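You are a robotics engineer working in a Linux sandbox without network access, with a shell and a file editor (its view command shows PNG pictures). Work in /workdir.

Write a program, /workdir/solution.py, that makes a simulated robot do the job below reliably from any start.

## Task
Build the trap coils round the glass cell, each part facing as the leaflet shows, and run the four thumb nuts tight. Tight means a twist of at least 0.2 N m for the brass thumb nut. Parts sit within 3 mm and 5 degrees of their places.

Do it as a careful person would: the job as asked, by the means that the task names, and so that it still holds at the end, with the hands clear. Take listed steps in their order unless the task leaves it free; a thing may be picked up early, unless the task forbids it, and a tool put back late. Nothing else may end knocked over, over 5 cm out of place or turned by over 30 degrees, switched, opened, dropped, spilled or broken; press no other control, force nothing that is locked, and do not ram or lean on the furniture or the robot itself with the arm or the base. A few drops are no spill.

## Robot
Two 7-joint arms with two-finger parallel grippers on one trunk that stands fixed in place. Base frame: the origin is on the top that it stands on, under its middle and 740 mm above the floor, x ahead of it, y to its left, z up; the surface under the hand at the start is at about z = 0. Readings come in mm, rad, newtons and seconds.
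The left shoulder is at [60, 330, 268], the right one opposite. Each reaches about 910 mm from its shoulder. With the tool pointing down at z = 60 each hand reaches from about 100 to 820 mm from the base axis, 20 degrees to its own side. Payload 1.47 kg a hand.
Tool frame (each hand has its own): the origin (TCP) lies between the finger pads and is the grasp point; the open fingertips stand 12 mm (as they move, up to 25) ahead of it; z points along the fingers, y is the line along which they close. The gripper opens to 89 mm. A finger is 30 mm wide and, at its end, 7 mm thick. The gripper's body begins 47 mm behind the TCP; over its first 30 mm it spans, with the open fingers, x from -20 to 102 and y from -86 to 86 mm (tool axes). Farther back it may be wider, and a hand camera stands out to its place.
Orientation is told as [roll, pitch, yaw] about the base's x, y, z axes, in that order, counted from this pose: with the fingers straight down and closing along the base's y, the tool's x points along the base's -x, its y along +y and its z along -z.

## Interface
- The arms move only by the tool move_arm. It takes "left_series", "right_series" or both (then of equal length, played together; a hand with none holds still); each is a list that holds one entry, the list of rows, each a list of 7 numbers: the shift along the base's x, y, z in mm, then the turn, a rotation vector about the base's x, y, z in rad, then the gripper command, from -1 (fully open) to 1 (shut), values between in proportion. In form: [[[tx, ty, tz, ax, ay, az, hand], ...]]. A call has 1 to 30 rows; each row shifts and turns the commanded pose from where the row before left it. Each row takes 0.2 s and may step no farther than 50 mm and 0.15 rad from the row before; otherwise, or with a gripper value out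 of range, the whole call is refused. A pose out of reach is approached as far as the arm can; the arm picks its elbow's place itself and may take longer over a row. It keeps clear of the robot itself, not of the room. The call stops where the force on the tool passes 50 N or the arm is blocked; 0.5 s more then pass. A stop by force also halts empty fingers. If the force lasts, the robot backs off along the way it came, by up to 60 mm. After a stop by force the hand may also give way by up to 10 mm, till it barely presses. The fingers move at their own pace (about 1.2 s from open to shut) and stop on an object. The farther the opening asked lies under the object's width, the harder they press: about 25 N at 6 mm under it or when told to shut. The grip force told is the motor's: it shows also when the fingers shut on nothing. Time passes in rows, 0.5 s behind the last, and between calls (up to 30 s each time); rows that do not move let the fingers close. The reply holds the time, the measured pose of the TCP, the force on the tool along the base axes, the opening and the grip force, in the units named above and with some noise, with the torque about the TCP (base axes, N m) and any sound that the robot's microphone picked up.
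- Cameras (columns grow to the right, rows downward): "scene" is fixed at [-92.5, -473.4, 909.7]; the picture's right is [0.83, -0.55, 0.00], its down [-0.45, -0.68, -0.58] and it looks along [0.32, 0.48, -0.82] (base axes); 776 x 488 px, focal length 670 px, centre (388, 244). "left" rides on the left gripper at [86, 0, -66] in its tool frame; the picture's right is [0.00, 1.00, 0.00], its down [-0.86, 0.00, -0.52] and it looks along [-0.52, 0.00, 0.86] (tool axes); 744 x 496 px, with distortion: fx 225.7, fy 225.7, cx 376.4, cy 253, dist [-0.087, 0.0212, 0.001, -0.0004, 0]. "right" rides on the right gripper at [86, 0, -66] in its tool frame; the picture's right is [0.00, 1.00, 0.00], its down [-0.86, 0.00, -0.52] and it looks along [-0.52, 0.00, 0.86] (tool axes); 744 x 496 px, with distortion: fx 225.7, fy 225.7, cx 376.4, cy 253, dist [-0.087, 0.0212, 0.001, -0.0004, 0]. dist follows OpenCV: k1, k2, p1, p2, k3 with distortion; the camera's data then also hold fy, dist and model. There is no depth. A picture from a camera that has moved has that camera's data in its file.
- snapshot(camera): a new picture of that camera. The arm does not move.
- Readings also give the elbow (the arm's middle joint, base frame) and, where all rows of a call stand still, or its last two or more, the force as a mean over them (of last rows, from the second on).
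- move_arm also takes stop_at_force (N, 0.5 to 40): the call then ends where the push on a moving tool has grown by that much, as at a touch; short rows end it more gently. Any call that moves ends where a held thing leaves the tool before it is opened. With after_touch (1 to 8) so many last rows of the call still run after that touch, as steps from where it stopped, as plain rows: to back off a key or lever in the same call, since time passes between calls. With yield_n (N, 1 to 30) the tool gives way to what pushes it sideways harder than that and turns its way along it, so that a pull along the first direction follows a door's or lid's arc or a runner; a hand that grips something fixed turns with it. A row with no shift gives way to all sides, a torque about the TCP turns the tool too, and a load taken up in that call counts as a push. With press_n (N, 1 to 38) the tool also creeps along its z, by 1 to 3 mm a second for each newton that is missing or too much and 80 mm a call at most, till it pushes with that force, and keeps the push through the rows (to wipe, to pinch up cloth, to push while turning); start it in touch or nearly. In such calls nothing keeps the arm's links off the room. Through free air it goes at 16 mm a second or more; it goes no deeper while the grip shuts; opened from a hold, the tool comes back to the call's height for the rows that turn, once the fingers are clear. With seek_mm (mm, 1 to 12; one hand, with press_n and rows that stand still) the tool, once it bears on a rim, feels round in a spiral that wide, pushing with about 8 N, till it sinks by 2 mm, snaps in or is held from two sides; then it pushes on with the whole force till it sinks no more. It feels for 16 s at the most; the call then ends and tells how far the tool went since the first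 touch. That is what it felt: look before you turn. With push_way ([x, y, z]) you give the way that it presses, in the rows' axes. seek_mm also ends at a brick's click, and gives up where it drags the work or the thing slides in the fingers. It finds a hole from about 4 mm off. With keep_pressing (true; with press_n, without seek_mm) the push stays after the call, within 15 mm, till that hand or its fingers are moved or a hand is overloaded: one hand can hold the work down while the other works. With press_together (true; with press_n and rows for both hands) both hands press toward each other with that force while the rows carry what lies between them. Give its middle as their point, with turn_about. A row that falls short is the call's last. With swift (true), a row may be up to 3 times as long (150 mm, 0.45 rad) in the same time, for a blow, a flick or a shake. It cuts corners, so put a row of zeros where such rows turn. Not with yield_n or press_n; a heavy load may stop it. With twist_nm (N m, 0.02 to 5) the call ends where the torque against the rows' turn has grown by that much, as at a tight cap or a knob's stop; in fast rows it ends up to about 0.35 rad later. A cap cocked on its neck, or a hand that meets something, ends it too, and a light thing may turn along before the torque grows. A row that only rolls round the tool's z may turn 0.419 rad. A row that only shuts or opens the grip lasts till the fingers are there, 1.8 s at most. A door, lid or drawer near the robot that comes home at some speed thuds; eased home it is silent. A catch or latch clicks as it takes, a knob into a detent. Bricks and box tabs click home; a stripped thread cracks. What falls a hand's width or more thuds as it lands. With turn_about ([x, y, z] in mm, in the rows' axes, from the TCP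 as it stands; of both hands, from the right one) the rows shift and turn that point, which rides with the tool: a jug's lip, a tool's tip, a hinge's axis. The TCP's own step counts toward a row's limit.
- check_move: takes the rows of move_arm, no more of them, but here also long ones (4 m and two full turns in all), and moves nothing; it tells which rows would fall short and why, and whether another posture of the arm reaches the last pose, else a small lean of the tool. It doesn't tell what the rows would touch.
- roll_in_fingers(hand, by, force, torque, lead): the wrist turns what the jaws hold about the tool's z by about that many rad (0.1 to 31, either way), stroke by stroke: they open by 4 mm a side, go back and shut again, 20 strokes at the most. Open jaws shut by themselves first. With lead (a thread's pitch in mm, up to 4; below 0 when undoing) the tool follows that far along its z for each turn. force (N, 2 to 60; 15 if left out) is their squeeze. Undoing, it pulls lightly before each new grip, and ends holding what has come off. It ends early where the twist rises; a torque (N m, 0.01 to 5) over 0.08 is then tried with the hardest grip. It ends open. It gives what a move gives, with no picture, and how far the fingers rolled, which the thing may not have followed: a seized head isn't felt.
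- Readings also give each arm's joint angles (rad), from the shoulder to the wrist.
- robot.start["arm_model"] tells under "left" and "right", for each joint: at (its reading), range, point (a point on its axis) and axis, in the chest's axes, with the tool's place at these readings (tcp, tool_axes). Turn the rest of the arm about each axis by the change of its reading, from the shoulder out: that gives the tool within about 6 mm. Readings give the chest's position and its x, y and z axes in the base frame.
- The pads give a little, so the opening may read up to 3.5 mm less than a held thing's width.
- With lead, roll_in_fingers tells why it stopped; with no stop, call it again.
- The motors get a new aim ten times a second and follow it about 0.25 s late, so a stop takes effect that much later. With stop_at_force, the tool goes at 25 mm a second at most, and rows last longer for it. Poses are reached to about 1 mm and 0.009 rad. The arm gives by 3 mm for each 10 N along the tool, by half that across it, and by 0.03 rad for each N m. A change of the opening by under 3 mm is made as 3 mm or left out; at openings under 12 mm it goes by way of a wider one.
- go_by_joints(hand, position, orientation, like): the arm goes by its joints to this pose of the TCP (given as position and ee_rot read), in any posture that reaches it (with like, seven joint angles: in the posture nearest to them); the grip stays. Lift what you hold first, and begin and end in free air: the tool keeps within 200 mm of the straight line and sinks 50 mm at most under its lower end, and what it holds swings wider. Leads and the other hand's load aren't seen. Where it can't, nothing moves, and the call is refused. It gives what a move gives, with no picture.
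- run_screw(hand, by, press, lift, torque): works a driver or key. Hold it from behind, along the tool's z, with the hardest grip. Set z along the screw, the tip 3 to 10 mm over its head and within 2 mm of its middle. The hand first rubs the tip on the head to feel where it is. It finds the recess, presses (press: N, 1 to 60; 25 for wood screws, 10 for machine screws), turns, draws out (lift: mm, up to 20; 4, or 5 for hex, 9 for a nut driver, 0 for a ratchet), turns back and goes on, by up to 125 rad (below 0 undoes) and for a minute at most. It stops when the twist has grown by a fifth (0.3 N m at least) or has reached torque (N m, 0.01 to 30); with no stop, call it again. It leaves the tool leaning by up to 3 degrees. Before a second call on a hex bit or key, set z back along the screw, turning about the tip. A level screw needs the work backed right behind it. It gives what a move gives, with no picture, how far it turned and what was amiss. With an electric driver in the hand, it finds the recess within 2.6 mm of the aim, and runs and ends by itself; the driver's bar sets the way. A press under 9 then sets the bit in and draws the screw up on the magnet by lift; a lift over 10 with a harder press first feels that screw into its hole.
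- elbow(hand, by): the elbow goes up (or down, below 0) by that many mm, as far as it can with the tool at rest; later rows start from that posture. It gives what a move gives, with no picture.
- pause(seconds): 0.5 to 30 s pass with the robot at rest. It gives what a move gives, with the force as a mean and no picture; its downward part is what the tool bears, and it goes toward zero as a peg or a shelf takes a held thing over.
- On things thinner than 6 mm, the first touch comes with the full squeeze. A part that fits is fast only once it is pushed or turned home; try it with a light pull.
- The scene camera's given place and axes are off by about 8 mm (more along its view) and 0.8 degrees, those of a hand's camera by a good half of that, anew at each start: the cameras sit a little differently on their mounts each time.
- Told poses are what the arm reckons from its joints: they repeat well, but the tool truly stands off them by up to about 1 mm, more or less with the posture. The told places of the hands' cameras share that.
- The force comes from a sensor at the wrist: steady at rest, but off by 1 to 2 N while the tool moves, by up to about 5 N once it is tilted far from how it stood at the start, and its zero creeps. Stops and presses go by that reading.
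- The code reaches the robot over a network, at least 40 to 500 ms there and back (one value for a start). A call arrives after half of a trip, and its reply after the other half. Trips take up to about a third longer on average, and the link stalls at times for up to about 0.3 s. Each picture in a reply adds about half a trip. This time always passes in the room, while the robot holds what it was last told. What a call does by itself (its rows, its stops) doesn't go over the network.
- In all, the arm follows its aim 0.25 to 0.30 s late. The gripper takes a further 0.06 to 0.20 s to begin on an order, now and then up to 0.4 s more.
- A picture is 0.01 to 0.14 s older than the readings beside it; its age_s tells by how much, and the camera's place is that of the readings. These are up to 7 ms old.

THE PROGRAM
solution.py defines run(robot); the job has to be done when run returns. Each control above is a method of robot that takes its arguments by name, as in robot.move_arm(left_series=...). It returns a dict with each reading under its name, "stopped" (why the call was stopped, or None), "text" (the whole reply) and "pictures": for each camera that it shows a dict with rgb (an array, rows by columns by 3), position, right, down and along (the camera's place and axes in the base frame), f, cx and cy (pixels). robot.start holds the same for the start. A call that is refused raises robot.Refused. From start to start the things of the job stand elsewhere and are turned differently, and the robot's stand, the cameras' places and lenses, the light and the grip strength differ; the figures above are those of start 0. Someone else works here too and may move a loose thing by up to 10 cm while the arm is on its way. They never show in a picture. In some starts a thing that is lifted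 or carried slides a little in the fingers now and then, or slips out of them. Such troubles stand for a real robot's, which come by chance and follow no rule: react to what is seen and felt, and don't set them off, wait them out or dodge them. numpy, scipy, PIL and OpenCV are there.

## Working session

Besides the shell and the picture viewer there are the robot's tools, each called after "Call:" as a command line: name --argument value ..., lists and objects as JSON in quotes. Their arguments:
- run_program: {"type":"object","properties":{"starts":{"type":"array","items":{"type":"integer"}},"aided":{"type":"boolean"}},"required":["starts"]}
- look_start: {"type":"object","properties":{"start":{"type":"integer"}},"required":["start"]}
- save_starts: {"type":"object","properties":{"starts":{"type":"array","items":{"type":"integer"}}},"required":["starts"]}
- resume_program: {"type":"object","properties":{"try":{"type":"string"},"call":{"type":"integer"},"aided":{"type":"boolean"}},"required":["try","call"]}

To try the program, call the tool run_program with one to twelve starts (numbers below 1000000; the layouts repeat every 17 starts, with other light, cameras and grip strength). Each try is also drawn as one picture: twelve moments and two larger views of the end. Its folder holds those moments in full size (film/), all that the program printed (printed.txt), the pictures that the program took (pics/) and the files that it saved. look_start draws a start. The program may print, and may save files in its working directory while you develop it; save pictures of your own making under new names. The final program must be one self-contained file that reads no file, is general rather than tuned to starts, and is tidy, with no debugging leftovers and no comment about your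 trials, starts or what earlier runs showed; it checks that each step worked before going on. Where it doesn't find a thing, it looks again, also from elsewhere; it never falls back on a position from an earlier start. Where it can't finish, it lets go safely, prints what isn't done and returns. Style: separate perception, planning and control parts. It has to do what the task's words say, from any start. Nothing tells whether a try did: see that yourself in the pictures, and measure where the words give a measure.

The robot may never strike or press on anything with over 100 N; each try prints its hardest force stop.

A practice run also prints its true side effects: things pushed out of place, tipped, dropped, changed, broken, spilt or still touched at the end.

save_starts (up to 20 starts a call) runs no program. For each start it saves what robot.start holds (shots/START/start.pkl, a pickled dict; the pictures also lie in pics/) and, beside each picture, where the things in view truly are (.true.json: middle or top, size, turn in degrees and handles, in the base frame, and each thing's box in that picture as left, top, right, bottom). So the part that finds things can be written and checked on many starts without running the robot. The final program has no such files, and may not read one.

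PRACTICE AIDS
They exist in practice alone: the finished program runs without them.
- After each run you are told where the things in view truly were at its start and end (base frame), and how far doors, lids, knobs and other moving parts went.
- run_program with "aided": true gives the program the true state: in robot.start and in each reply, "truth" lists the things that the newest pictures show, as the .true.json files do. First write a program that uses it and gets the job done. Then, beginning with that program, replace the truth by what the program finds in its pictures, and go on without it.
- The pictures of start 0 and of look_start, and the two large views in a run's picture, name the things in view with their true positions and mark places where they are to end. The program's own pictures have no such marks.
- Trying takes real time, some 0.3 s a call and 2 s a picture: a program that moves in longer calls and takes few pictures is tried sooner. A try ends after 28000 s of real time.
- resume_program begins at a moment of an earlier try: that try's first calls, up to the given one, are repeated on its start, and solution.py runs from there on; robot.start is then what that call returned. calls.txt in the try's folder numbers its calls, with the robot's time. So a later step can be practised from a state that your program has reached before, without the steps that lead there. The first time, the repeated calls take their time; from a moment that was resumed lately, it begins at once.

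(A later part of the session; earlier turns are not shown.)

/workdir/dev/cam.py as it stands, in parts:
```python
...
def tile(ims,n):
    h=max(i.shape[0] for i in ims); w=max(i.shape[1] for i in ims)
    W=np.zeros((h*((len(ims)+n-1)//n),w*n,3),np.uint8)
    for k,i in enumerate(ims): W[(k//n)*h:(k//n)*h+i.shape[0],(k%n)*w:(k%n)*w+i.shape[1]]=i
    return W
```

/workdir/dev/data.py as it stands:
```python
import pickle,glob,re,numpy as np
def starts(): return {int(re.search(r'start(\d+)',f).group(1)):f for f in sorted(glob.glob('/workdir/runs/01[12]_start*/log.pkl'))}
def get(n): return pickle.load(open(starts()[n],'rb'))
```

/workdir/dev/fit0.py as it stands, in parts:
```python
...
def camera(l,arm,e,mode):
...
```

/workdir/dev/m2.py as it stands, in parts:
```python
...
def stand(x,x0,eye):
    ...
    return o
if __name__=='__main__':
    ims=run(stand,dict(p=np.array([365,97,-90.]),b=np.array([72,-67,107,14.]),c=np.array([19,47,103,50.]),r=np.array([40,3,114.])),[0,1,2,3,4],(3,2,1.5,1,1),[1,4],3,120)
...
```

```bash
cd /workdir/dev
cat > p1.py <<'E'
"""Builds the trap coils round the glass cell and runs the four thumb nuts tight.

The file has four parts: the shapes of the things and of the hand, perception (finding and
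measuring things in the hand cameras' pictures), planning (grasps, clearance and routes) and
control (moving the arms and doing the job step by step). Lengths are mm, angles rad.
"""
import math
from collections import namedtuple

import cv2
import numpy as np
from scipy.spatial.transform import Rotation

# =============================================================================================
# Shapes
# =============================================================================================

UP = np.array([0.0, 0.0, 1.0])
TURN = 2 * math.pi


def spin(vector):
    return Rotation.from_rotvec(vector).as_matrix()


def spin_of(matrix):
    return Rotation.from_matrix(matrix).as_rotvec()


def about_z(angle):
    return spin([0.0, 0.0, angle])


def unit(vectors):
    return vectors / (np.linalg.norm(vectors, axis=-1, keepdims=True) + 1e-12)


def wrap(angle):
    return (angle + math.pi) % TURN - math.pi


def flat_distance(a, b):
    return math.hypot(a[0] - b[0], a[1] - b[1])


class Pose:
    """A rigid placement: the axes R (as columns) and the origin t."""

    def __init__(self, t=(0.0, 0.0, 0.0), R=None):
        self.t = np.array(t, float)
        self.R = np.eye(3) if R is None else np.array(R, float)

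    def __matmul__(self, other):
        return Pose(self.apply(other.t), self.R @ other.R)

    def inverse(self):
        return Pose(-self.t @ self.R, self.R.T)

    def apply(self, points):
        return np.asarray(points, float) @ self.R.T + self.t

    def local(self, points):
        return (np.asarray(points, float) - self.t) @ self.R

    def shifted(self, by):
        return Pose(self.t + by, self.R)

    def turned(self, vector, pivot):
        turn = spin(vector)
        return Pose(pivot + turn @ (self.t - pivot), turn @ self.R)

    @property
    def axis(self):
        return self.R[:, 2]

    @property
    def yaw(self):
        return math.atan2(self.R[1, 0], self.R[0, 0])

    @property
    def tilt(self):
        return math.acos(np.clip(self.R[2, 2], -1.0, 1.0))


def spaced(low, high, step):
    return np.linspace(low, high, max(2, math.ceil((high - low) / step) + 1))


def slab_span(start, ways, half):
    """Where along each ray it enters and leaves the slab from -half to half."""
    ways = np.where(np.abs(ways) < 1e-9, 1e-9, ways)
    first, second = (-half - start) / ways, (half - start) / ways
    return np.minimum(first, second), np.maximum(first, second)


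class Box:
    """A block between two corners. Only exact shapes are used for measuring."""

    def __init__(self, low, high, colour=None, exact=True, frame=Pose()):
        low, high = np.array(low, float), np.array(high, float)
        self.pose, self.half = frame @ Pose((low + high) / 2), (high - low) / 2
        self.colour, self.exact = colour, exact
        self.size = float(np.linalg.norm(self.half))

    def outline(self, eye, step):
        """Points on the outline as seen from eye, its direction there, and a way outward."""
        found = [np.zeros((0, 9))]
        for axis in range(3):
            a, b = (axis + 1) % 3, (axis + 2) % 3
            count = int(np.clip(2 * self.half[axis] / step, 2, 40))
            for side_a, side_b in ((1, 1), (1, -1), (-1, 1), (-1, -1)):
                if (eye[a] * side_a > self.half[a]) != (eye[b] * side_b > self.half[b]):
                    edge = np.zeros((count, 9))
                    edge[:, axis] = ((np.arange(count) + 0.5) * 2 / count - 1) * self.half[axis]
                    edge[:, a], edge[:, b] = side_a * self.half[a], side_b * self.half[b]
                    edge[:, 3 + axis], edge[:, 6 + a], edge[:, 6 + b] = 1, side_a, side_b
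                    found.append(edge)
        return np.hsplit(np.vstack(found), 3)

    def entry(self, eye, ways):
        """The multiple of each way at which its ray from eye meets the shape, or infinity."""
        enter, leave = slab_span(eye, ways, self.half)
        enter, leave = enter.max(axis=1), leave.min(axis=1)
        return np.where((enter < leave) & (leave > 0), enter, np.inf)

    def surface(self, step):
        grid = np.stack(np.meshgrid(*[spaced(-h, h, step) for h in self.half]), -1).reshape(-1, 3)
        return grid[(np.abs(grid) > self.half - 1e-6).any(axis=1)]

    def distance(self, points):
        beyond = np.abs(points) - self.half
        return np.linalg.norm(np.maximum(beyond, 0), axis=1) + np.minimum(beyond.max(axis=1), 0)


class Tube:
    """An upright cylinder, with or without a bore. It answers the same questions as Box."""

    def __init__(self, x, y, radius, low, high, colour=None, bore=0.0, exact=True):
        self.pose, self.half = Pose((x, y, (low + high) / 2)), (high - low) / 2
        self.radius, self.bore, self.colour, self.exact = radius, bore, colour, exact
        self.size = math.hypot(radius, self.half)

    def outline(self, eye, step):
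        found = [np.zeros((0, 9))]
        for radius, outward in ((self.radius, 1), (self.bore, -1))[:2 if self.bore else 1]:
            angles = np.linspace(0, TURN, int(np.clip(TURN * radius / step, 10, 100)), False)
            radial = np.stack([np.cos(angles), np.sin(angles), 0 * angles], 1)
            along = np.cross(UP, radial)
            wall_seen = (radial @ eye - radius) * outward > 0
            for end in (1, -1):
                rim = np.hstack([radius * radial + end * self.half * UP, along,
                                 outward * radial + end * UP])
                found.append(rim[wall_seen != (eye[2] * end > self.half)])
        away = math.hypot(eye[0], eye[1])
        if self.radius < min(away, 3 * self.half):
            count = int(np.clip(2 * self.half / step, 2, 30))
            heights = ((np.arange(count) + 0.5) * 2 / count - 1) * self.half
            for side in (1, -1):
                angle = math.atan2(eye[1], eye[0]) + side * math.acos(self.radius / away)
                radial = np.array([math.cos(angle), math.sin(angle), 0.0])
                wall = np.tile([*self.radius * radial, *UP, *radial], (count, 1))
                wall[:, 2] = heights
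                found.append(wall)
        return np.hsplit(np.vstack(found), 3)

    def entry(self, eye, ways):
        enter, leave = slab_span(eye[2], ways[:, 2], self.half)
        rate = ways[:, 0] ** 2 + ways[:, 1] ** 2 + 1e-12
        nearest = -(ways[:, :2] @ eye[:2]) / rate
        miss = eye[:2] @ eye[:2] - nearest ** 2 * rate
        within = np.sqrt(np.maximum(self.radius ** 2 - miss, 0) / rate)
        enter, leave = np.maximum(enter, nearest - within), np.minimum(leave, nearest + within)
        hit = (enter < leave) & (leave > 0)
        if self.bore:
            hollow = np.sqrt(np.maximum(self.bore ** 2 - miss, 0) / rate)
            in_bore = np.abs(enter - nearest) < hollow
            enter = np.where(in_bore, nearest + hollow, enter)
            hit &= enter < leave
        return np.where(hit, enter, np.inf)

    def surface(self, step):
        found = []
        for radius in spaced(self.bore, self.radius, step):
            angles = np.linspace(0, TURN, max(8, math.ceil(TURN * radius / step)), False)
            wall = radius in (self.bore, self.radius)
            for z in spaced(-self.half, self.half, step if wall else np.inf):
                found.append(np.stack([radius * np.cos(angles), radius * np.sin(angles),
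                                       z + 0 * angles], 1))
        return np.vstack(found)


class Kind:
    """What a thing is made of. Its frame lies in its underside when it stands upright."""

    def __init__(self, name, shapes, height, grain=3.0):
        self.name, self.shapes, self.height = name, shapes, height
        self.points = np.vstack([s.pose.apply(s.surface(grain)) for s in shapes])
        self.middle = height / 2 * UP
        self.size = float(np.linalg.norm(self.points - self.middle, axis=1).max())


class Thing:
    def __init__(self, kind, pose):
        self.kind, self.pose = kind, pose

    @property
    def middle(self):
        return self.pose.apply(self.kind.middle)

    @property
    def points(self):
        return self.pose.apply(self.kind.points)


RODS = [(40.0, -40.0), (-40.0, 40.0), (-40.0, -40.0), (40.0, 40.0)]
ROD_TOP = 113.5
BASE_TOP = 21.0
BOARD_TOP = 8.0


def ring_shapes(colour, radius, height, ears):
    shapes = [Tube(0, 0, radius, 0, height, colour, bore=18.0)]
    for x, y in RODS:
        shapes.append(Tube(x, y, 9.4, *ears, colour, bore=4.0))
        shapes.append(Tube(0.8 * x, 0.8 * y, 8.5, *ears, colour, exact=False))
    return shapes


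def coil_kind(colour, ears):
    connector = Box((43, -11, 3), (58, 11, 16), "white", exact=False)
    return Kind(f"{colour} coil", ring_shapes(colour, 44.0, 19.0, ears) + [connector], 19.0)


BARBS = [Box((-62, y - 3, 1.5), (-42, y + 3, 6.5), "barb", exact=False) for y in (-12, 12)]
PLATE = Kind("copper plate", ring_shapes("copper", 43.6, 8.0, (0, 8)) + BARBS, 8.0)
RED_COIL = coil_kind("red", (0, 5))
BLUE_COIL = coil_kind("blue", (14, 19))
RINGS = (PLATE, RED_COIL, BLUE_COIL)
CELL = Kind("glass cell", [Tube(0, 5.5, 10.6, 34, 44, "green"),
                           Box((-15, -23.5, 0), (15, 23.5, 30), "steel"),
                           Box((-11, -94.5, 4), (11, -27.5, 26), "glass")], 44.0)
SPACER = Kind("spacer", [Tube(0, 0, 8.0, 0, 58, "black")], 58.0, 2.0)
NUT = Kind("thumb nut", [Tube(0, 0, 13.0, 5, 15, "brass"), Tube(0, 0, 7.6, 0, 5, "brass"),
                         Tube(0, 0, 3.0, -0.2, 15.2, "hole")], 15.0, 2.0)
STAND = Kind("stand", [Tube(x, y, 2.9, BASE_TOP, ROD_TOP, "rod") for x, y in RODS]
             + [Box((-18.8, 47, BASE_TOP), (18.8, 101.5, 54), "black"),
                Box((-72, -66, 0), (72, 108, BASE_TOP), "steel")], ROD_TOP, 4.0)
BOARD = Kind("peg board", [Box((-52, -105, 0), (52, 105, BOARD_TOP), "white")]
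             + [Tube(22, y, 2.5, BOARD_TOP, 24, "peg") for y in (-75, -25, 25, 75)], 24.0, 4.0)
LEAFLET = Kind("leaflet", [
    Box((-1, -210, 0), (0, 210, 297), "paper", frame=Pose(R=spin([0, 0.47, 0]))),
    Box((0, -210, 0), (1, 210, 270), exact=False, frame=Pose((193, 0, 0), spin([0, -0.22, 0])))],
    265.0, 8.0)

DOWNWARD = np.diag([-1.0, 1.0, -1.0])
FULL_OPENING = 88.8


def fingertip(opening):
    """How far the fingertips stand ahead of the TCP at this opening."""
    return math.sqrt(55.0 ** 2 - (opening / 2 - 8.9) ** 2) - 30.04


def finger_boxes(opening):
    """The two fingers with their linkage, in the tool frame."""
    tip, inner = fingertip(opening), opening / 2
    knuckle = np.interp(opening, (27, 53, 89), (62, 73, 86))
    boxes = []
    for side in (1, -1):
        for wide, near, far, back, front in ((15, inner, inner + 7, tip - 11, tip),
                                             (15, inner, inner + 12.5, tip - 45, tip - 11),
                                             (15, inner, inner + 30, tip - 65, tip - 40),
                                             (18, inner, knuckle, -85, tip - 55)):
            near, far = sorted((side * near, side * far))
            boxes.append(Box((-wide, near, back), (wide, far, front)))
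    return boxes


PALM_BOXES = [Box((-24, -53, -85), (24, 53, -47)), Box((-38, -53, -160), (38, 53, -80))]
CAMERA_BOXES = [Box((70, -16, -88), (104, 16, -53)), Box((20, -20, -160), (104, 20, -85))]
WRIST_BOXES = [Box((-50, -50, -210), (50, 50, -160)), Box((-120, -120, -300), (120, 120, -205))]

E
cat > p2.py <<'E'

# =============================================================================================
# Perception: pictures, outlines and fits
# =============================================================================================

def ramp(values, zero, one):
    return np.clip((values - zero) / (one - zero), 0.0, 1.0)


# How much a tone looks like each surface. A tone is log(red / green), log(green / blue) and
# log brightness, all taken against the grey of the table in the same picture.
LIKENESS = {
    "red": lambda u, v, b: ramp(u - np.abs(v), 0.15, 0.5),
    "blue": lambda u, v, b: ramp(np.minimum(-u, -v), 0.12, 0.3),
    "green": lambda u, v, b: ramp(np.minimum(-u, v), 0.05, 0.25),
    "copper": lambda u, v, b: ramp(np.minimum(2 * u, v), 0.08, 0.26) * ramp(u - v, 0.5, 0.25),
    "brass": lambda u, v, b: ramp(v - 0.8 * np.abs(u), 0.06, 0.24) * ramp(u, -0.25, -0.1),
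    "rod": lambda u, v, b: ramp(u + v, 0.05, 0.4),
    "barb": lambda u, v, b: ramp(u + v - 0.5 * np.minimum(b, 0), 0.0, 0.6),
    "glass": lambda u, v, b: ramp(-u, 0.02, 0.12) * ramp(np.abs(v), 0.35, 0.2),
    "black": lambda u, v, b: ramp(b, 0.2, -1.2) * ramp(np.hypot(u, v), 0.45, 0.2),
    "hole": lambda u, v, b: ramp(b, 0.6, -1.8),
    "peg": lambda u, v, b: ramp(b, 0.7, -0.3),
    "white": lambda u, v, b: ramp(b, -0.1, 0.4) * ramp(np.hypot(u, v), 0.3, 0.18),
    "paper": lambda u, v, b: ramp(b, -0.5, 0.5),
    "grey": lambda u, v, b: ramp(np.hypot(u, v), 0.22, 0.12),
}

# The camera's axes (right, down, along) in the tool frame, and its place there, by design.
CAMERA_MOUNT = Pose((86.4, 0.0, -66.5), Rotation.from_matrix(
    [[0, -0.8548, -0.5189], [1, 0, 0], [0, -0.5189, 0.8548]]).as_matrix())

Edges = namedtuple("Edges", "points slopes misses strength contrast colours")


class Camera:
    """A hand camera. Its correction is the pose that it truly has within the told one."""

    def __init__(self):
        self.correction = Pose()


class View:
    """One picture of a hand camera, with the fingers at the given opening."""

    def __init__(self, picture, camera, opening):
        axes = np.stack([picture[key] for key in ("right", "down", "along")], 1)
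        self.told = Pose(picture["position"], Rotation.from_matrix(axes).as_matrix())
        self.camera = camera
        self.focal = np.array([picture["f"], picture.get("fy", picture["f"])], float)
        self.centre = np.array([picture["cx"], picture["cy"]], float)
        self.distortion = [float(k) for k in picture.get("dist", [0.0] * 5)]
        self.image = cv2.GaussianBlur(np.asarray(picture["rgb"], np.float32), (0, 0), 0.6)
        self.free = self._free_of_hand(opening)
        self.grey = self._table_grey()

    @property
    def pose(self):
        return self.told @ self.camera.correction

    def _pixels(self, points):
        depth = np.maximum(points[..., 2], 1e-3)
        x, y = np.clip(points[..., 0] / depth, -3, 3), np.clip(points[..., 1] / depth, -3, 3)
        k1, k2, p1, p2, k3 = self.distortion
        r2 = x * x + y * y
        scale = 1 + r2 * (k1 + r2 * (k2 + r2 * k3))
        u = x * scale + 2 * p1 * x * y + p2 * (r2 + 2 * x * x)
        v = y * scale + p1 * (r2 + 2 * y * y) + 2 * p2 * x * y
        return np.stack([u, v], -1) * self.focal + self.centre

    def project(self, points):
        return self._pixels(self.pose.local(points))

    def _free_of_hand(self, opening):
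        free = np.zeros(self.image.shape[:2], np.uint8)
        free[4:-4, 4:-4] = 1
        mount = CAMERA_MOUNT @ self.camera.correction
        for box in finger_boxes(opening + 1) + finger_boxes(opening - 2) + PALM_BOXES[:1]:
            pixels = self._pixels(mount.local(box.pose.apply(box.surface(15.0))))
            cv2.fillConvexPoly(free, cv2.convexHull(pixels.astype(np.int32)), 0)
        return cv2.erode(free, np.ones((5, 5), np.uint8))

    def _table_grey(self):
        x, y = np.meshgrid(np.arange(100, 500, 10.0), np.arange(-520, 520, 10.0))
        pixels = self.project(np.stack([x, y, 0 * x], -1))
        colours = self.sample(pixels)[self.shows(pixels)]
        return np.median(colours if len(colours) > 100 else self.image[self.free > 0], axis=0)

    def shows(self, pixels):
        column = np.clip(pixels[..., 0], 0, self.free.shape[1] - 1).astype(int)
        row = np.clip(pixels[..., 1], 0, self.free.shape[0] - 1).astype(int)
        return self.free[row, column] > 0

    def sample(self, pixels, mode=cv2.INTER_LINEAR):
        return cv2.remap(self.image, pixels.astype(np.float32), None, mode,
                         borderMode=cv2.BORDER_REPLICATE)

    def tones(self, colours):
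        logs = np.log((np.maximum(colours, 0) + 8) / (self.grey + 8))
        red, green, blue = logs[..., 0], logs[..., 1], logs[..., 2]
        return red - green, green - blue, (red + green + blue) / 3


def hidden_by(things, eye, points):
    """Which of the points lie behind one of the things."""
    hidden = np.zeros(len(points), bool)
    target = points.mean(axis=0)
    spread, way = np.linalg.norm(points - target, axis=1).max(), target - eye
    for thing in things:
        share = np.clip((thing.middle - eye) @ way / (way @ way), 0, 1)
        if np.linalg.norm(eye + share * way - thing.middle) < thing.kind.size + spread:
            for shape in thing.kind.shapes:
                pose = thing.pose @ shape.pose
                hidden |= shape.entry(pose.local(eye), (points - eye) @ pose.R) < 0.995
    return hidden


def outline(thing, view, others, cues):
    """The visible outline of a thing: points, the outward normal there, and the colours.

    It is that of the exact shapes, or with cues that of the shapes that are only cues.
    """
    shapes = thing.kind.shapes
    eye = thing.pose.local(view.pose.t)
    step = 2.5 * np.linalg.norm(eye - thing.kind.middle) / view.focal[0]
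    points, normals, colours = [], [], []
    for shape in shapes:
        if shape.colour and shape.exact != cues:
            spots, along, outward = shape.outline(shape.pose.local(eye), step)
            across = unit(np.cross(spots - shape.pose.local(eye), along))
            across *= np.sign(np.sum(across * outward, axis=1, keepdims=True))
            points.append(shape.pose.apply(spots))
            normals.append(across @ shape.pose.R.T)
            colours += [shape.colour] * len(spots)
    points, normals, colours = np.vstack(points), np.vstack(normals), np.array(colours)
    keep = view.shows(view.project(thing.pose.apply(points)))
    ways = points + 0.3 * normals - eye
    for shape in shapes:
        entry = shape.entry(shape.pose.local(eye), ways @ shape.pose.R)
        keep &= np.where(colours == shape.colour, np.isinf(entry), entry > 0.995)
    points, normals = thing.pose.apply(points[keep]), normals[keep] @ thing.pose.R.T
    others = [other for other in others if other is not thing]
    seen = ~hidden_by(others, view.pose.t, points) if len(points) else np.zeros(0, bool)
    return points[seen], normals[seen], colours[keep][seen]


def trace(thing, view, others, reach, cues=False):
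    """Looks for the picture's edge within about reach pixels of each point of the outline.

    misses tell how far outward it lies, slopes how the outline moves with the point (pixels
    per mm), and contrast how much more the inside looks like the thing than the outside.
    """
    points, normals, colours = outline(thing, view, others, cues)
    if not len(points):
        return Edges(points, points, *[np.zeros(0)] * 3, colours)
    pixels = view.project(points)
    jacobian = np.stack([view.project(points + 0.1 * axis) - pixels for axis in np.eye(3)], 2) * 10
    along = np.einsum("nij,nj->ni", jacobian, np.cross(points - view.pose.t, normals))
    across = unit(along[:, ::-1] * [1, -1])
    across *= np.sign(np.einsum("ni,nij,nj->n", across, jacobian, normals))[:, None]
    slopes = np.einsum("ni,nij->nj", across, jacobian)

    stride = 0.25 if reach < 2 else 0.5
    near, far = round(0.5 / stride), round(1.5 / stride)
    offsets = stride * np.arange(-round(2.5 * reach / stride) - far,
                                 round(2.5 * reach / stride) + far + 1)
    profiles = view.sample(pixels[:, None] + offsets[:, None] * across[:, None], cv2.INTER_CUBIC)
    likeness = np.zeros(profiles.shape[:2])
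    for colour in set(colours) & set(LIKENESS):
        likeness[colours == colour] = LIKENESS[colour](*view.tones(profiles[colours == colour]))
    contrast = likeness[:, :-2 * far] - likeness[:, 2 * far:]
    profiles, offsets = profiles[:, far - near:near - far], offsets[far:-far]
    steepness = np.linalg.norm(profiles[:, 2 * near:] - profiles[:, :-2 * near], axis=2)
    before, middle, after = steepness[:, :-2], steepness[:, 1:-1], steepness[:, 2:]
    merit = middle * ((middle >= before) & (middle > after))
    merit *= np.maximum(contrast[:, 1:-1] + 0.15, 0.03) * np.exp(-0.5 * (offsets[1:-1] / reach) ** 2)
    best = np.arange(len(points)), merit.argmax(axis=1)
    bend = np.minimum(before[best] - 2 * middle[best] + after[best], -1e-6)
    misses = offsets[1:-1][best[1]] + stride * np.clip((before - after)[best] / bend / 2, -1, 1)
    strength = ramp(middle[best], 3, 10) * (merit[best] > 0)
    return Edges(points, slopes, misses, strength, contrast[:, len(offsets) // 2], colours)


def robust_step(rows, misses, weights, spread, so_far, reach):
    """The step that best explains the misses, where all steps together stay within spread."""
    rows = rows * spread
    prior = np.divide(so_far, spread, out=np.zeros(len(spread)), where=spread > 0)
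    step = np.zeros(len(spread))
    for scale in (1.5, 0.8, 0.5, 0.4):
        trust = weights / (1 + ((misses - rows @ step) / (scale * reach)) ** 2)
        step = np.linalg.solve(rows.T @ (rows * trust[:, None]) + np.eye(len(spread)),
                               rows.T @ (trust * misses) - prior)
    return step * spread


def motion_rows(edges, pivot, axes):
    """How the outline moves with a shift along these axes and a turn about them at pivot."""
    return np.hstack([edges.slopes @ axes, np.cross(edges.points - pivot, edges.slopes) @ axes])


# How far a fit may move a thing: shifts along x, y and z, then turns about them.
ON_LEVEL = (20, 20, 0, 0, 0, 0.3)
ANY_LEVEL = (20, 20, 8, 0, 0, 0.3)
ANY_WAY = (20, 20, 8, 0.3, 0.3, 0.3)


def fit(thing, views, others, spread, reaches=(4, 2.5, 1.5, 1, 1), axes=np.eye(3)):
    """Moves the thing until its outline lies on the edges in the pictures."""
    spread, so_far = np.array(spread, float), np.zeros(6)
    for reach in reaches:
        traces = [trace(thing, view, others, reach) for view in views]
        rows = np.vstack([motion_rows(edges, thing.middle, axes) for edges in traces])
        step = robust_step(rows, np.concatenate([edges.misses for edges in traces]),
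                           np.concatenate([edges.strength for edges in traces]),
                           spread, so_far, reach)
        thing.pose = thing.pose.turned(axes @ step[3:], thing.middle).shifted(axes @ step[:3])
        so_far += step


def match(thing, views, others):
    """The share of the thing's visible outline that the pictures bear out, and its length."""
    marks = []
    for view in views:
        edges = trace(thing, view, others, 1.5)
        coloured = np.where(edges.colours == "steel", 1.0, 0.4 + ramp(edges.contrast, 0, 0.35) * 0.6)
        marks.append(edges.strength * coloured * np.exp(-0.5 * (edges.misses / 0.7) ** 2))
    marks = np.concatenate(marks)
    return marks.sum() / (len(marks) + 3), len(marks)


def nearest_views(point, views, count):
    """The views that show this point from nearest."""
    showing = [view for view in views if view.shows(view.project(point))]
    return sorted(showing, key=lambda view: np.linalg.norm(view.pose.t - point))[:count]


def calibrate(camera, views, things, others, reaches):
    """Finds how the camera sits on its mount, along with the places of the things."""
    spread = np.array([5, 5, 5, 0.012, 0.012, 0.012] + [*ON_LEVEL] * len(things), float)
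    so_far = np.zeros(len(spread))
    so_far[:6] = [*camera.correction.t, *spin_of(camera.correction.R)]
    for reach in reaches:
        rows, traces = [], []
        for index, thing in enumerate(things, 1):
            for view in nearest_views(thing.middle, views, len(views)):
                edges = trace(thing, view, others, reach)
                block = np.zeros((len(edges.points), len(spread)))
                block[:, :6] = -motion_rows(edges, view.pose.t, view.pose.R)
                block[:, 6 * index:6 * index + 6] = motion_rows(edges, thing.middle, np.eye(3))
                rows.append(block)
                traces.append(edges)
        if not traces:
            return
        step = robust_step(np.vstack(rows), np.concatenate([edges.misses for edges in traces]),
                           np.concatenate([edges.strength for edges in traces]),
                           spread, so_far, reach)
        so_far += step
        camera.correction = camera.correction @ Pose(step[:3], spin(step[3:6]))
        for thing, move in zip(things, step[6:].reshape(-1, 6)):
            thing.pose = thing.pose.turned(move[3:], thing.middle).shifted(move[:3])

E
cat > p3.py <<'E'

# =============================================================================================
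# Perception: finding things
# =============================================================================================

TABLE = (-90.0, 700.0, -760.0, 760.0)


class FloorPlan:
    """The views laid over each other on level planes; what lies in a plane shows sharply."""

    GRAIN = 2.0

    def __init__(self, views, region=TABLE):
        self.views = views
        self.x, self.y = np.meshgrid(np.arange(region[0], region[1], self.GRAIN),
                                     np.arange(region[2], region[3], self.GRAIN), indexing="ij")
        self.planes = {}

    def _plane(self, height):
        if height not in self.planes:
            points = np.stack([self.x, self.y, np.full_like(self.x, height)], -1)
            layers, total = [], np.zeros(self.x.shape, np.float32)
            for view in self.views:
                pixels = view.project(points)
                ways = points - view.pose.t
                far = np.linalg.norm(ways, axis=-1)
                weight = view.shows(pixels) * ramp(-ways[..., 2] / far, 0.45, 0.8) * (350 / far) ** 2
                shown = weight > 0
                tones = [tone.astype(np.float16) for tone in view.tones(view.sample(pixels)[shown])]
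                layers.append((shown, weight[shown].astype(np.float16), tones))
                total += weight
            self.planes[height] = layers, total
        return self.planes[height]

    def layer(self, colour, height):
        """How much each spot of the plane at this height looks like that surface."""
        layers, total = self._plane(height)
        likeness = np.zeros(self.x.shape, np.float32)
        for shown, weight, tones in layers:
            likeness[shown] += weight * LIKENESS[colour](*[t.astype(np.float32) for t in tones])
        return likeness / (total + 0.05)

    def mean(self, layer, inside, extent):
        """The mean of the layer, round each spot, over the offsets for which inside(x, y) holds."""
        steps = self.GRAIN * np.arange(-math.ceil(extent / self.GRAIN),
                                       math.ceil(extent / self.GRAIN) + 1)
        kernel = inside(*np.meshgrid(steps, steps, indexing="ij")).astype(np.float32)
        return cv2.filter2D(layer, -1, kernel / kernel.sum(), borderType=cv2.BORDER_REPLICATE)

    def band(self, layer, inner, outer):
        return self.mean(layer, lambda x, y: (np.hypot(x, y) >= inner) & (np.hypot(x, y) <= outer),
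                         outer)

    def value(self, layer, points):
        points = np.asarray(points)
        i = np.round((points[..., 0] - self.x[0, 0]) / self.GRAIN).astype(int)
        j = np.round((points[..., 1] - self.y[0, 0]) / self.GRAIN).astype(int)
        return layer[np.clip(i, 0, layer.shape[0] - 1), np.clip(j, 0, layer.shape[1] - 1)]

    def peaks(self, score, least, apart, count):
        """The best spots of a score that lie on the grey table, as (x, y, 0)."""
        on_table = cv2.blur(self.layer("grey", 8), (71, 71)) > 0.3
        score, found = score * on_table, []
        while len(found) < count and score.max() > least:
            index = np.unravel_index(score.argmax(), score.shape)
            found.append(np.array([self.x[index], self.y[index], 0.0]))
            score = np.where(np.hypot(self.x - found[-1][0], self.y - found[-1][1]) < apart, 0, score)
        return found


def best_fit(guesses, views, others, spread, reaches=(4, 2.5, 1.5, 1), keep=2):
    """Fits the likeliest of the guesses and returns the best one with its match."""
    views = nearest_views(guesses[0].middle, views, 5)
    if not views:
        return guesses[0], 0.0
    if len(guesses) > keep:
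        for guess in guesses:
            fit(guess, views, others, spread, reaches[:2])
        guesses = sorted(guesses, key=lambda guess: -match(guess, views, others)[0])[:keep]
    for guess in guesses:
        fit(guess, views, others, spread, reaches)
    return max(((guess, match(guess, views, others)[0]) for guess in guesses), key=lambda g: g[1])


def ring_guesses(plan, kind):
    """Rings by their colour and bore; the ears give the turn, to within a quarter."""
    layer = plan.layer(kind.shapes[0].colour, 8 if kind is PLATE else 18)
    score = plan.band(layer, 22, 40) - 0.5 * plan.band(layer, 0, 10) - plan.band(layer, 68, 76)
    guesses = []
    for spot in plan.peaks(score, 0.4, 80, 4):
        around = (plan.x - spot[0]) + 1j * (plan.y - spot[1])
        ears = (np.abs(around) > 49) & (np.abs(around) < 66)
        phase = np.angle(np.sum(layer[ears] * np.exp(4j * np.angle(around[ears]))))
        guesses.append(Thing(kind, Pose(spot, about_z((phase - math.pi) / 4))))
    return guesses


def face_ring(ring, views, others):
    """Gives a ring the quarter turn at which its barbs or its connector are seen."""
    cue = ring.kind.shapes[-1].colour
    views = nearest_views(ring.middle, views, 5)

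    def shown(pose):
        traces = [trace(Thing(ring.kind, pose), view, others, 1, cues=True) for view in views]
        contrast = np.concatenate([edges.contrast[edges.colours == cue] for edges in traces])
        return contrast.sum() / (len(contrast) + 10)

    others = [other for other in others if other is not ring]
    ring.pose = max((ring.pose @ Pose(R=about_z(k * TURN / 4)) for k in range(4)), key=shown)


def find_rings(plan, kind, others):
    found = [best_fit([guess], plan.views, others, ON_LEVEL) for guess in ring_guesses(plan, kind)]
    for ring, quality in found:
        if quality > 0:
            face_ring(ring, plan.views, others)
    return found


def find_stands(plan, others):
    """The stand by its black cradle and the four rods beside it."""
    black = plan.layer("black", 48)
    cradles = plan.band(black, 0, 16) - plan.band(black, 38, 50)
    columns = np.minimum(plan.layer("rod", 75), plan.layer("rod", 100))
    rods = cv2.dilate(plan.band(columns, 0, 3) - plan.band(columns, 7, 12), np.ones((3, 3)))
    shifts = np.stack(np.meshgrid(*[np.arange(-14, 15, 2.0)] * 2, [0.0]), -1).reshape(-1, 3)
    feet = np.array([(x, y, 0.0) for x, y in RODS])
    guesses = []
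    for spot in plan.peaks(cradles, 0.1, 30, 8):
        for yaw in np.arange(0, TURN, 0.035):
            centres = spot + shifts - about_z(yaw) @ [0, 74.5, 0]
            seen = plan.value(rods, centres[:, None] + feet @ about_z(yaw).T)
            score = np.sqrt(np.maximum(seen, 0)).mean(axis=1) + plan.value(cradles, spot + shifts)
            guesses.append((score.max(), Pose(centres[score.argmax()], about_z(yaw))))
    if not guesses:
        return []
    pose = max(guesses, key=lambda guess: guess[0])[1]
    return [best_fit([Thing(STAND, pose)], plan.views, others, ON_LEVEL, (2.5, 1.5, 1, 1))]


def find_cells(plan, others):
    """The cell by its green knob; the tint of the glass tells which way it points."""
    green, glass = plan.layer("green", 48), plan.layer("glass", 18)
    body = np.array([(x, y, 0.0) for x in (-6, 0, 6) for y in range(-96, -36, 4)])
    found = []
    for spot in plan.peaks(plan.band(green, 0, 8) - plan.band(green, 17, 24), 0.25, 30, 3):
        turns = [about_z(yaw) for yaw in np.arange(0, TURN, 0.04)]
        turn = max(turns, key=lambda R: plan.value(glass, spot + body @ R.T).mean())
        guess = Thing(CELL, Pose(spot - turn @ CELL.shapes[0].pose.t * [1, 1, 0], turn))
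        found.append(best_fit([guess], plan.views, others, ON_LEVEL))
    return found


def find_boards(plan, others):
    white = plan.layer("white", 8)
    scores = []
    yaws = np.arange(0, math.pi, math.pi / 30)
    for yaw in yaws:
        def out(x, y, c=math.cos(yaw), s=math.sin(yaw)):
            return np.maximum(np.abs(c * x + s * y) - 52, np.abs(c * y - s * x) - 105)
        scores.append(plan.mean(white, lambda x, y: out(x, y) < 0, 120)
                      - plan.mean(white, lambda x, y: np.abs(out(x, y) - 8) < 6, 135))
    found = []
    for spot in plan.peaks(np.max(scores, axis=0), 0.25, 100, 3):
        yaw = yaws[np.argmax([plan.value(score, spot) for score in scores])]
        guesses = [Thing(BOARD, Pose(spot, about_z(yaw + half))) for half in (0, math.pi)]
        found.append(best_fit(guesses, plan.views, others, ON_LEVEL, (6, 4, 2.5, 1.5, 1)))
    return found


def find_leaflets(plan, others):
    """The leaflet by its foot: a long straight step from the table up to brighter paper."""
    paper = plan.layer("paper", 0)
    scores = []
    yaws = np.arange(-0.3, 0.301, 0.0125)
    step = np.clip(cv2.Sobel(cv2.GaussianBlur(paper, (0, 0), 1.0), -1, 0, 1) / 8, -0.02, 0.03)
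    for yaw in yaws:
        def foot(x, y, c=math.cos(yaw), s=math.sin(yaw)):
            return (np.abs(c * x + s * y) <= 1.5) & (np.abs(c * y - s * x) < 210)
        scores.append(plan.mean(step, foot, 215))
    found = []
    for spot in plan.peaks(np.max(scores, axis=0) * (plan.x > 300), 0.006, 15, 1):
        yaw = yaws[np.argmax([plan.value(score, spot) for score in scores])]
        guesses = [Thing(LEAFLET, Pose(spot, about_z(yaw)) @ Pose((0, aside, 0)))
                   for aside in (-30, -15, 0, 15, 30)]
        found.append(best_fit(guesses, plan.views, others, ON_LEVEL, (6, 4, 2.5, 1.5)))
    return found


def resting(kind, middle, tilt, heading, floor):
    """A thing with its middle over that spot, tilted toward heading and resting on floor."""
    turn = about_z(heading) @ spin([0, tilt, 0])
    origin = middle - turn @ kind.middle
    origin[2] = floor - (kind.points @ turn[2]).min()
    return Thing(kind, Pose(origin, turn))


def floors(spot, others):
    """The heights on which a thing at this spot may stand."""
    boards = [other for other in others if other.kind is BOARD]
    margins = [(np.abs(board.pose.local(spot)) - BOARD.shapes[0].half)[:2].max() for board in boards]
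    if margins and abs(min(margins)) > 10:
        return [BOARD_TOP if min(margins) < 0 else 0.0]
    return [0.0, BOARD_TOP]


NUT_ON_RIM = 0.75


def lie_of(kind, spot, views, others, tilts, enough):
    """Fits a spacer or a nut at this spot: upright if that matches, else in the other tilts."""
    upright = [resting(kind, spot, 0.0, 0.0, floor) for floor in floors(spot, others)]
    best = best_fit(upright, views, others, ON_LEVEL)
    for tilt in tilts if best[1] < enough else ():
        headings = np.arange(8) * TURN / 8 if tilt < math.pi else [0.0]
        guesses = [resting(kind, spot, tilt, heading, floor)
                   for heading in headings for floor in floors(spot, others)]
        thing, quality = best_fit(guesses, views, others, (20, 20, 2, 0.1, 0.1, 0.4))
        if quality - 0.05 > best[1]:
            best = thing, quality - 0.05
    return best


def find_nuts(plan, others):
    brass = plan.layer("brass", 18)
    spots = plan.peaks(plan.band(brass, 0, 11) - plan.band(brass, 20, 28), 0.2, 22, 9)
    return [lie_of(NUT, spot, plan.views, others, (NUT_ON_RIM,), 0.7)
            for spot in spots if not covered(spot, others)]


def find_spacers(plan, others):
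    """Standing spacers as dark columns through three planes, lying ones as dark bars."""
    layers = [plan.layer("black", height) for height in (18, 32, 48)]
    columns = np.min([plan.band(layer, 0, 6) - plan.band(layer, 14, 22) for layer in layers], axis=0)
    found = [lie_of(SPACER, spot, plan.views, others, (), 0)
             for spot in plan.peaks(columns, 0.12, 14, 12) if not covered(spot, others)]
    others = others + [thing for thing, quality in found if quality > GOOD_MATCH]
    low, scores = plan.layer("black", 8), []
    yaws = np.arange(0, math.pi, math.pi / 16)
    for yaw in yaws:
        def out(x, y, c=math.cos(yaw), s=math.sin(yaw)):
            return np.maximum(np.abs(c * x + s * y) - 29, np.abs(c * y - s * x) - 8)
        scores.append(plan.mean(low, lambda x, y: out(x, y) < -1, 32)
                      - plan.mean(low, lambda x, y: np.abs(out(x, y) - 8) < 3, 45))
    for spot in plan.peaks(np.max(scores, axis=0), 0.22, 16, 10):
        yaw = yaws[np.argmax([plan.value(score, spot) for score in scores])]
        if not covered(spot, others):
            guesses = [resting(SPACER, spot, TURN / 4, yaw, floor) for floor in floors(spot, others)]
            found.append(best_fit(guesses, plan.views, others, (20, 20, 2, 0.08, 0.08, 0.3)))
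    return found


def covered(spot, others):
    """Whether one of the things, other than the flat board, takes up this spot of the table."""
    for other in others:
        if other.kind is LEAFLET:
            ahead, aside, _ = other.pose.local(spot)
            if ahead > 0 and abs(aside) < 210:
                return True
        elif other.kind is not BOARD and np.hypot(*(other.points - spot).T[:2]).min() < 4:
            return True
    return False


GOOD_MATCH = 0.45
FINDERS = {
    LEAFLET: find_leaflets, BOARD: find_boards, STAND: find_stands,
    PLATE: lambda plan, others: find_rings(plan, PLATE, others),
    RED_COIL: lambda plan, others: find_rings(plan, RED_COIL, others),
    BLUE_COIL: lambda plan, others: find_rings(plan, BLUE_COIL, others),
    CELL: find_cells, SPACER: find_spacers, NUT: find_nuts,
}

E
cat > t1.py <<'E'
import sys,time,pickle
exec(''.join(open(f'/workdir/dev/p{i}.py').read() for i in (1,2,3)))
from data import starts,get
np.set_printoptions(precision=2,suppress=True,linewidth=170)
NAME={'coil stand':(STAND,(0,-21,-57)),'copper cooling plate':(PLATE,(6.2,0,-4)),'red coil':(RED_COIL,(-4.2,0,-9.5)),'blue coil':(BLUE_COIL,(-4.2,0,-9.5)),'glass vacuum cell':(CELL,(0,35.5,-22)),'black spacer':(SPACER,(0,0,-29)),'brass thumb nut':(NUT,(0,0,-7.5)),'peg board':(BOARD,(0,0,-12)),'coil leaflet':(LEAFLET,(0,-96.5,-133))}
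def truths(T):
    out=[]
    for t in T:
        if t['name'] in NAME:
            k,o=NAME[t['name']]; R=about_z(math.radians(t['yaw'])); th=Thing(k,Pose(np.array(t['centre'])+R@o,R)); th.tilt=t['tilt']
            if k is LEAFLET: th.pose=th.pose@Pose(R=about_z(math.pi/2))
            out.append(th)
    return out
def report(kind,found,TT):
    s=[];used=set()
    for th,q in sorted(found,key=lambda f:-f[1]):
        c=[t for t in TT if t.kind is kind]
        t=min(c,key=lambda t:np.linalg.norm(t.middle-th.middle)) if c else None
        if t is None or np.linalg.norm(t.middle-th.middle)>12: s.append(f'FALSE q{q:.2f} at {th.middle.round()}'); continue
        d=th.middle-t.middle; a=math.degrees(th.pose.tilt)-t.tilt if kind in(NUT,SPACER) else math.degrees(wrap(th.pose.yaw-t.pose.yaw))
        s.append(('DUP ' if id(t) in used else '')+f'q{q:.2f} {np.linalg.norm(d):.1f}mm {a:.0f}d'); used.add(id(t))
    miss=[t.middle.round() for t in TT if t.kind is kind and id(t) not in used]
    print('  ',kind.name,'|'.join(s),('MISSED',miss) if miss else '')
def setup(n):
    L,T,_=get(n); cams={a:Camera() for a in('left','right')}
    V=[View(p,cams[a],88.8) for tag,a,rep,p in L]
    for v,l in zip(V,L): v.tag,v.arm=l[:2]
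    return L,truths(T),cams,V
if __name__=='__main__':
  for n in [int(a) for a in sys.argv[1:]] or sorted(starts()):
    t0=time.time(); L,TT,cams,V=setup(n); S=[v for v in V if v.tag=='survey']
    plan=FloorPlan(S); G=[g for k in RINGS for g in ring_guesses(plan,k)]
    print(n,'rings',len(G))
    for a,c in cams.items():
        th=[Thing(g.kind,g.pose) for g in G]
        calibrate(c,[v for v in S if v.arm==a],th,[],(6,4,3,2,1.5,1,1)); c1=c.correction
        calibrate(c,[v for v in V if v.arm==a],th,[],(2,1.5,1,1)); c2=c.correction
        print('  ',a,CAMERA_MOUNT.R@c2.t,np.degrees(spin_of(c2.R)),'survey only diff',CAMERA_MOUNT.R@(c1.t-c2.t),np.degrees(spin_of(c1.R@c2.R.T)))
    pickle.dump({a:(c.correction.t,c.correction.R) for a,c in cams.items()},open(f'/tmp/cal{n}.pkl','wb'))
    plan=FloorPlan(S); known=[]
    for k,f in FINDERS.items():
        t1=time.time(); found=f(plan,known); report(k,found,TT)
        cnt={PLATE:2,SPACER:4,NUT:4}.get(k,1)
        known+=[t for t,q in sorted(found,key=lambda f:-f[1])[:cnt]]
    print('   time',round(time.time()-t0,1))
E
python3 t1.py 0 4
```

```text
0 rings 4
   left [-4.77 -2.3  -2.15] [-0.08  0.23  0.67] survey only diff [-0.15  0.27  0.1 ] [ 0.01 -0.04  0.02]
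   right [1.6  0.21 1.13] [-0.04 -0.21 -0.67] survey only diff [-0.1   0.34 -0.11] [ 0.01 -0.02  0.01]
   leaflet q0.57 4.1mm -0d 
   peg board q0.46 1.8mm 0d|FALSE q0.19 at [ 239. -247.   12.]|FALSE q0.18 at [358.  95.  12.] 
   stand q0.57 0.1mm -0d 
   copper plate q0.68 0.6mm 0d|q0.62 0.5mm -0d 
   red coil q0.74 0.9mm 0d 
   blue coil q0.69 0.7mm -0d 
   glass cell q0.53 0.2mm 0d 
   spacer q0.81 1.8mm -3d|DUP q0.81 1.6mm -2d|q0.76 0.8mm 0d|DUP q0.76 5.4mm -1d|DUP q0.76 0.8mm 0d|q0.73 1.7mm 0d|q0.71 0.9mm 0d|DUP q0.70 0.9mm 0d|FALSE q0.32 at [ 400. -332.   29.]|FALSE q0.16 at [387. -71.  29.]|FALSE q0.14 at [ 302. -306.    8.]|FALSE q0.12 at [ 303. -358.    8.] 
   thumb nut q0.84 1.1mm 0d|q0.75 1.0mm 0d|q0.74 0.8mm 0d|q0.66 1.6mm 5d|FALSE q0.22 at [108. 144.   3.] 
   time 11.4
4 rings 4
   left [-1.43  0.23 -1.14] [-0.06 -0.14  0.11] survey only diff [-0.26  0.39  0.14] [ 0.02 -0.03  0.  ]
   right [-5.31 -0.    1.74] [-0.12  0.25  0.08] survey only diff [-0.26  0.42 -0.28] [ 0.03 -0.03 -0.02]
   leaflet q0.61 3.8mm -0d 
   peg board q0.43 1.1mm -1d|FALSE q0.19 at [351.  64.  12.]|FALSE q0.18 at [ 290. -232.   12.] 
   stand q0.66 0.3mm 0d 
   copper plate q0.73 0.9mm 0d|q0.68 0.7mm 0d 
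   red coil q0.81 1.1mm -0d 
   blue coil q0.71 1.5mm -0d 
   glass cell q0.61 0.4mm -0d 
   spacer q0.88 1.6mm 0d|q0.88 1.3mm 0d|DUP q0.88 1.3mm 0d|q0.84 1.4mm 0d|q0.83 1.4mm 0d|DUP q0.81 1.3mm 0d|DUP q0.65 8.1mm 0d|FALSE q0.26 at [ 459. -329.    7.]|FALSE q0.24 at [215. 705.  29.]|FALSE q0.23 at [213. 706.  29.]|FALSE q0.20 at [534. 724.   8.]|FALSE q0.18 at [561. 725.   8.]|FALSE q0.18 at [199. 718.   7.] 
   thumb nut q0.81 1.6mm 0d|q0.80 1.6mm 0d|q0.76 1.5mm 0d|q0.76 1.4mm 0d 
   time 10.6
```

```bash
cd /workdir/dev && sed -i "s/for th,q in sorted(found,key=lambda f:-f\[1\]):/for th,q in [f for f in sorted(found,key=lambda f:-f[1]) if f[1]>0.3]:/; s/s.append(('DUP ' if id(t) in used else '')+f'q{q:.2f} {np.linalg.norm(d):.1f}mm {a:.0f}d'); used.add(id(t))/s+=[] if id(t) in used else [f'q{q:.2f} {np.linalg.norm(d):.1f}mm {a:.0f}d']; used.add(id(t))/" t1.py && (OMP_NUM_THREADS=1 python3 t1.py 1 2 3 5 6 7 8 > /tmp/a.txt & OMP_NUM_THREADS=1 python3 t1.py 9 10 11 12 13 14 16 > /tmp/b.txt; wait) && cat /tmp/a.txt /tmp/b.txt | grep -v "survey only" | tr -d '\n' | sed 's/time [0-9.]*/\n/g; s/   */ /g; s/ -\?0d//g'
```

```text
1 rings 4 leaflet q0.72 2.4mm peg board q0.42 1.7mm stand q0.73 0.3mm copper plate q0.75 1.7mm|q0.74 1.5mm red coil q0.76 1.0mm blue coil q0.68 0.8mm glass cell q0.61 1.6mm spacer q0.86 1.0mm|q0.77 1.8mm|q0.74 1.1mm|q0.69 1.3mm thumb nut q0.76 0.8mm|q0.73 0.9mm|q0.69 1.5mm|q0.64 0.7mm 
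 rings 4 leaflet q0.59 2.6mm peg board FALSE q0.82 at [534. 61. 12.]|q0.36 2.2mm stand q0.64 1.0mm copper plate q0.73 2.1mm|q0.71 0.9mm red coil q0.78 1.1mm blue coil q0.68 0.9mm glass cell q0.60 0.8mm spacer q0.81 1.2mm -2d|q0.78 0.8mm|q0.63 8.1mm|q0.63 8.2mm|FALSE q0.34 at [ 276. -403. 29.] thumb nut q0.83 1.3mm|q0.76 1.0mm|q0.73 0.9mm|q0.56 1.4mm 
 rings 4 leaflet q0.64 2.4mm peg board FALSE q0.53 at [630. -52. 12.]|q0.43 1.1mm stand q0.64 0.8mm copper plate q0.77 1.0mm|q0.65 0.8mm red coil q0.74 0.7mm blue coil q0.69 0.8mm glass cell q0.57 1.1mm 1d spacer q0.72 1.3mm|q0.71 0.6mm|q0.70 1.0mm|q0.53 8.0mm thumb nut q0.76 0.6mm|q0.67 1.6mm 8d|q0.67 1.4mm|q0.53 1.5mm 
 rings 4 leaflet q0.60 2.1mm peg board q0.40 1.9mm stand q0.55 2.0mm copper plate q0.64 1.1mm|q0.61 1.8mm red coil q0.79 2.2mm blue coil q0.72 2.4mm glass cell q0.57 1.3mm spacer q0.75 1.9mm|q0.71 1.7mm|q0.71 2.2mm|q0.71 1.6mm|FALSE q0.30 at [ 663. -721. 29.] thumb nut q0.76 1.7mm|q0.74 2.0mm|q0.73 2.7mm -10d|q0.51 2.6mm 
 rings 4 leaflet q0.57 4.1mm peg board FALSE q0.81 at [578. 96. 12.]|q0.42 1.2mm stand q0.66 1.3mm copper plate q0.79 0.3mm|q0.76 0.7mm red coil q0.80 1.2mm blue coil q0.71 1.4mm glass cell q0.60 1.0mm spacer q0.87 1.4mm|q0.86 1.9mm|q0.86 1.2mm|q0.83 1.3mm|FALSE q0.31 at [670. 718. 29.] thumb nut q0.81 1.3mm|q0.79 1.2mm|q0.79 1.2mm|q0.64 1.5mm 2d 
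 rings 4 leaflet q0.52 3.1mm peg board q0.42 2.4mm stand q0.62 0.1mm copper plate q0.69 0.5mm|q0.61 0.3mm red coil q0.68 1.2mm -1d blue coil q0.66 1.9mm glass cell q0.59 0.4mm spacer q0.81 2.7mm|q0.76 2.1mm|q0.71 1.0mm|q0.63 1.4mm|FALSE q0.31 at [ 679. -354. 6.] thumb nut q0.76 0.7mm|q0.67 1.0mm 13d|q0.58 1.9mm|q0.46 1.2mm 
 rings 4 leaflet q0.47 4.0mm peg board q0.46 1.3mm stand q0.51 0.7mm copper plate q0.61 0.2mm|q0.56 0.8mm red coil q0.74 1.6mm blue coil q0.67 2.0mm glass cell q0.57 1.3mm spacer q0.68 2.0mm|q0.67 1.4mm|q0.64 1.1mm|q0.64 1.1mm thumb nut q0.74 1.8mm|q0.67 1.6mm|q0.57 0.5mm|q0.48 2.2mm 
 rings 4 leaflet q0.59 3.3mm peg board FALSE q0.81 at [574. 127. 12.]|q0.50 1.7mm stand q0.58 1.4mm copper plate q0.73 1.0mm|q0.67 1.4mm red coil q0.71 1.4mm blue coil q0.69 0.9mm glass cell q0.47 1.0mm spacer q0.77 1.6mm|q0.74 1.9mm|q0.71 1.3mm|q0.65 8.5mm|FALSE q0.33 at [ 137. -299. 9.]|FALSE q0.32 at [ 141. -330. 7.] thumb nut q0.83 1.4mm|q0.76 2.1mm|q0.70 1.6mm|q0.70 0.6mm 
 rings 4 leaflet q0.62 4.3mm peg board FALSE q0.79 at [578. -20. 12.]|q0.39 2.3mm stand q0.60 1.4mm copper plate q0.75 0.5mm|q0.68 0.2mm red coil q0.78 1.1mm 1d blue coil q0.79 1.2mm glass cell q0.65 1.5mm 1d spacer q0.79 2.1mm|q0.77 1.2mm|q0.75 1.2mm|q0.58 8.3mm|FALSE q0.35 at [ 114. -391. 7.]|FALSE q0.32 at [ 37. -118. 8.] thumb nut q0.85 1.3mm|q0.76 2.0mm|q0.65 2.3mm 9d|q0.65 1.2mm 
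 rings 4 leaflet q0.58 3.2mm peg board FALSE q0.82 at [577. 90. 12.]|q0.48 3.0mm stand q0.65 0.5mm copper plate q0.74 1.6mm 1d|q0.61 1.5mm 1d red coil q0.69 2.0mm blue coil q0.71 2.4mm glass cell q0.55 1.2mm spacer q0.85 1.9mm|q0.83 2.5mm|q0.79 1.5mm|q0.79 2.0mm|FALSE q0.32 at [ 580. -301. 9.] thumb nut q0.89 2.4mm|q0.83 2.7mm|q0.79 2.1mm|q0.65 2.8mm 16d 
 rings 4 leaflet q0.56 3.8mm peg board FALSE q0.78 at [572. 46. 12.]|q0.47 2.5mm stand q0.54 0.9mm 1d copper plate q0.72 0.5mm|q0.65 0.2mm red coil q0.57 2.0mm blue coil q0.49 1.1mm -1d glass cell q0.59 0.7mm spacer q0.72 2.3mm|q0.68 2.3mm|q0.66 1.8mm|q0.61 2.0mm thumb nut q0.65 3.2mm 13d|q0.64 1.9mm 12d|q0.59 2.1mm|q0.53 1.8mm 2d 
 rings 4 leaflet q0.59 3.0mm peg board FALSE q0.55 at [630. -65. 12.]|q0.43 1.7mm -1d stand q0.59 0.5mm copper plate q0.71 0.5mm -1d|q0.61 1.1mm red coil q0.71 0.9mm blue coil q0.71 0.6mm glass cell q0.53 1.0mm spacer q0.82 1.9mm|q0.81 1.5mm|q0.69 8.3mm|q0.63 8.2mm thumb nut q0.71 2.0mm 15d|q0.67 3.8mm 15d|q0.65 2.0mm 21d|q0.58 0.7mm 
 rings 4 leaflet q0.56 4.4mm -1d peg board FALSE q0.78 at [556. -92. 12.]|q0.42 2.0mm stand q0.58 1.4mm copper plate q0.63 1.4mm|q0.63 1.4mm red coil q0.84 1.6mm blue coil q0.77 1.4mm glass cell q0.61 0.9mm spacer q0.86 1.3mm|q0.84 1.7mm|q0.69 8.0mm|q0.65 8.1mm|FALSE q0.36 at [ 438. -725. 6.]|FALSE q0.33 at [ 560. -726. 6.] thumb nut q0.88 1.9mm|q0.85 1.3mm|q0.83 0.7mm|q0.60 1.5mm 
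 rings 4 leaflet q0.48 1.9mm peg board FALSE q0.62 at [476. 31. 12.]|q0.39 0.8mm stand q0.58 0.2mm copper plate q0.69 1.7mm|q0.62 1.2mm -1d red coil q0.80 0.9mm 1d blue coil q0.67 1.0mm glass cell q0.52 0.4mm spacer q0.90 1.1mm|q0.86 0.8mm|q0.72 0.4mm|FALSE q0.36 at [ 632. -341. 8.]|FALSE q0.34 at [ 625. -481. 7.]|FALSE q0.34 at [ 626. -453. 6.]|FALSE q0.33 at [ 626. -437. 7.]|FALSE q0.33 at [ 628. -498. 5.] ('MISSED', [array([ -10., -237., 29.])]) thumb nut q0.85 1.2mm|q0.77 1.0mm|q0.64 0.9mm 13d|q0.63 1.0mm 
```

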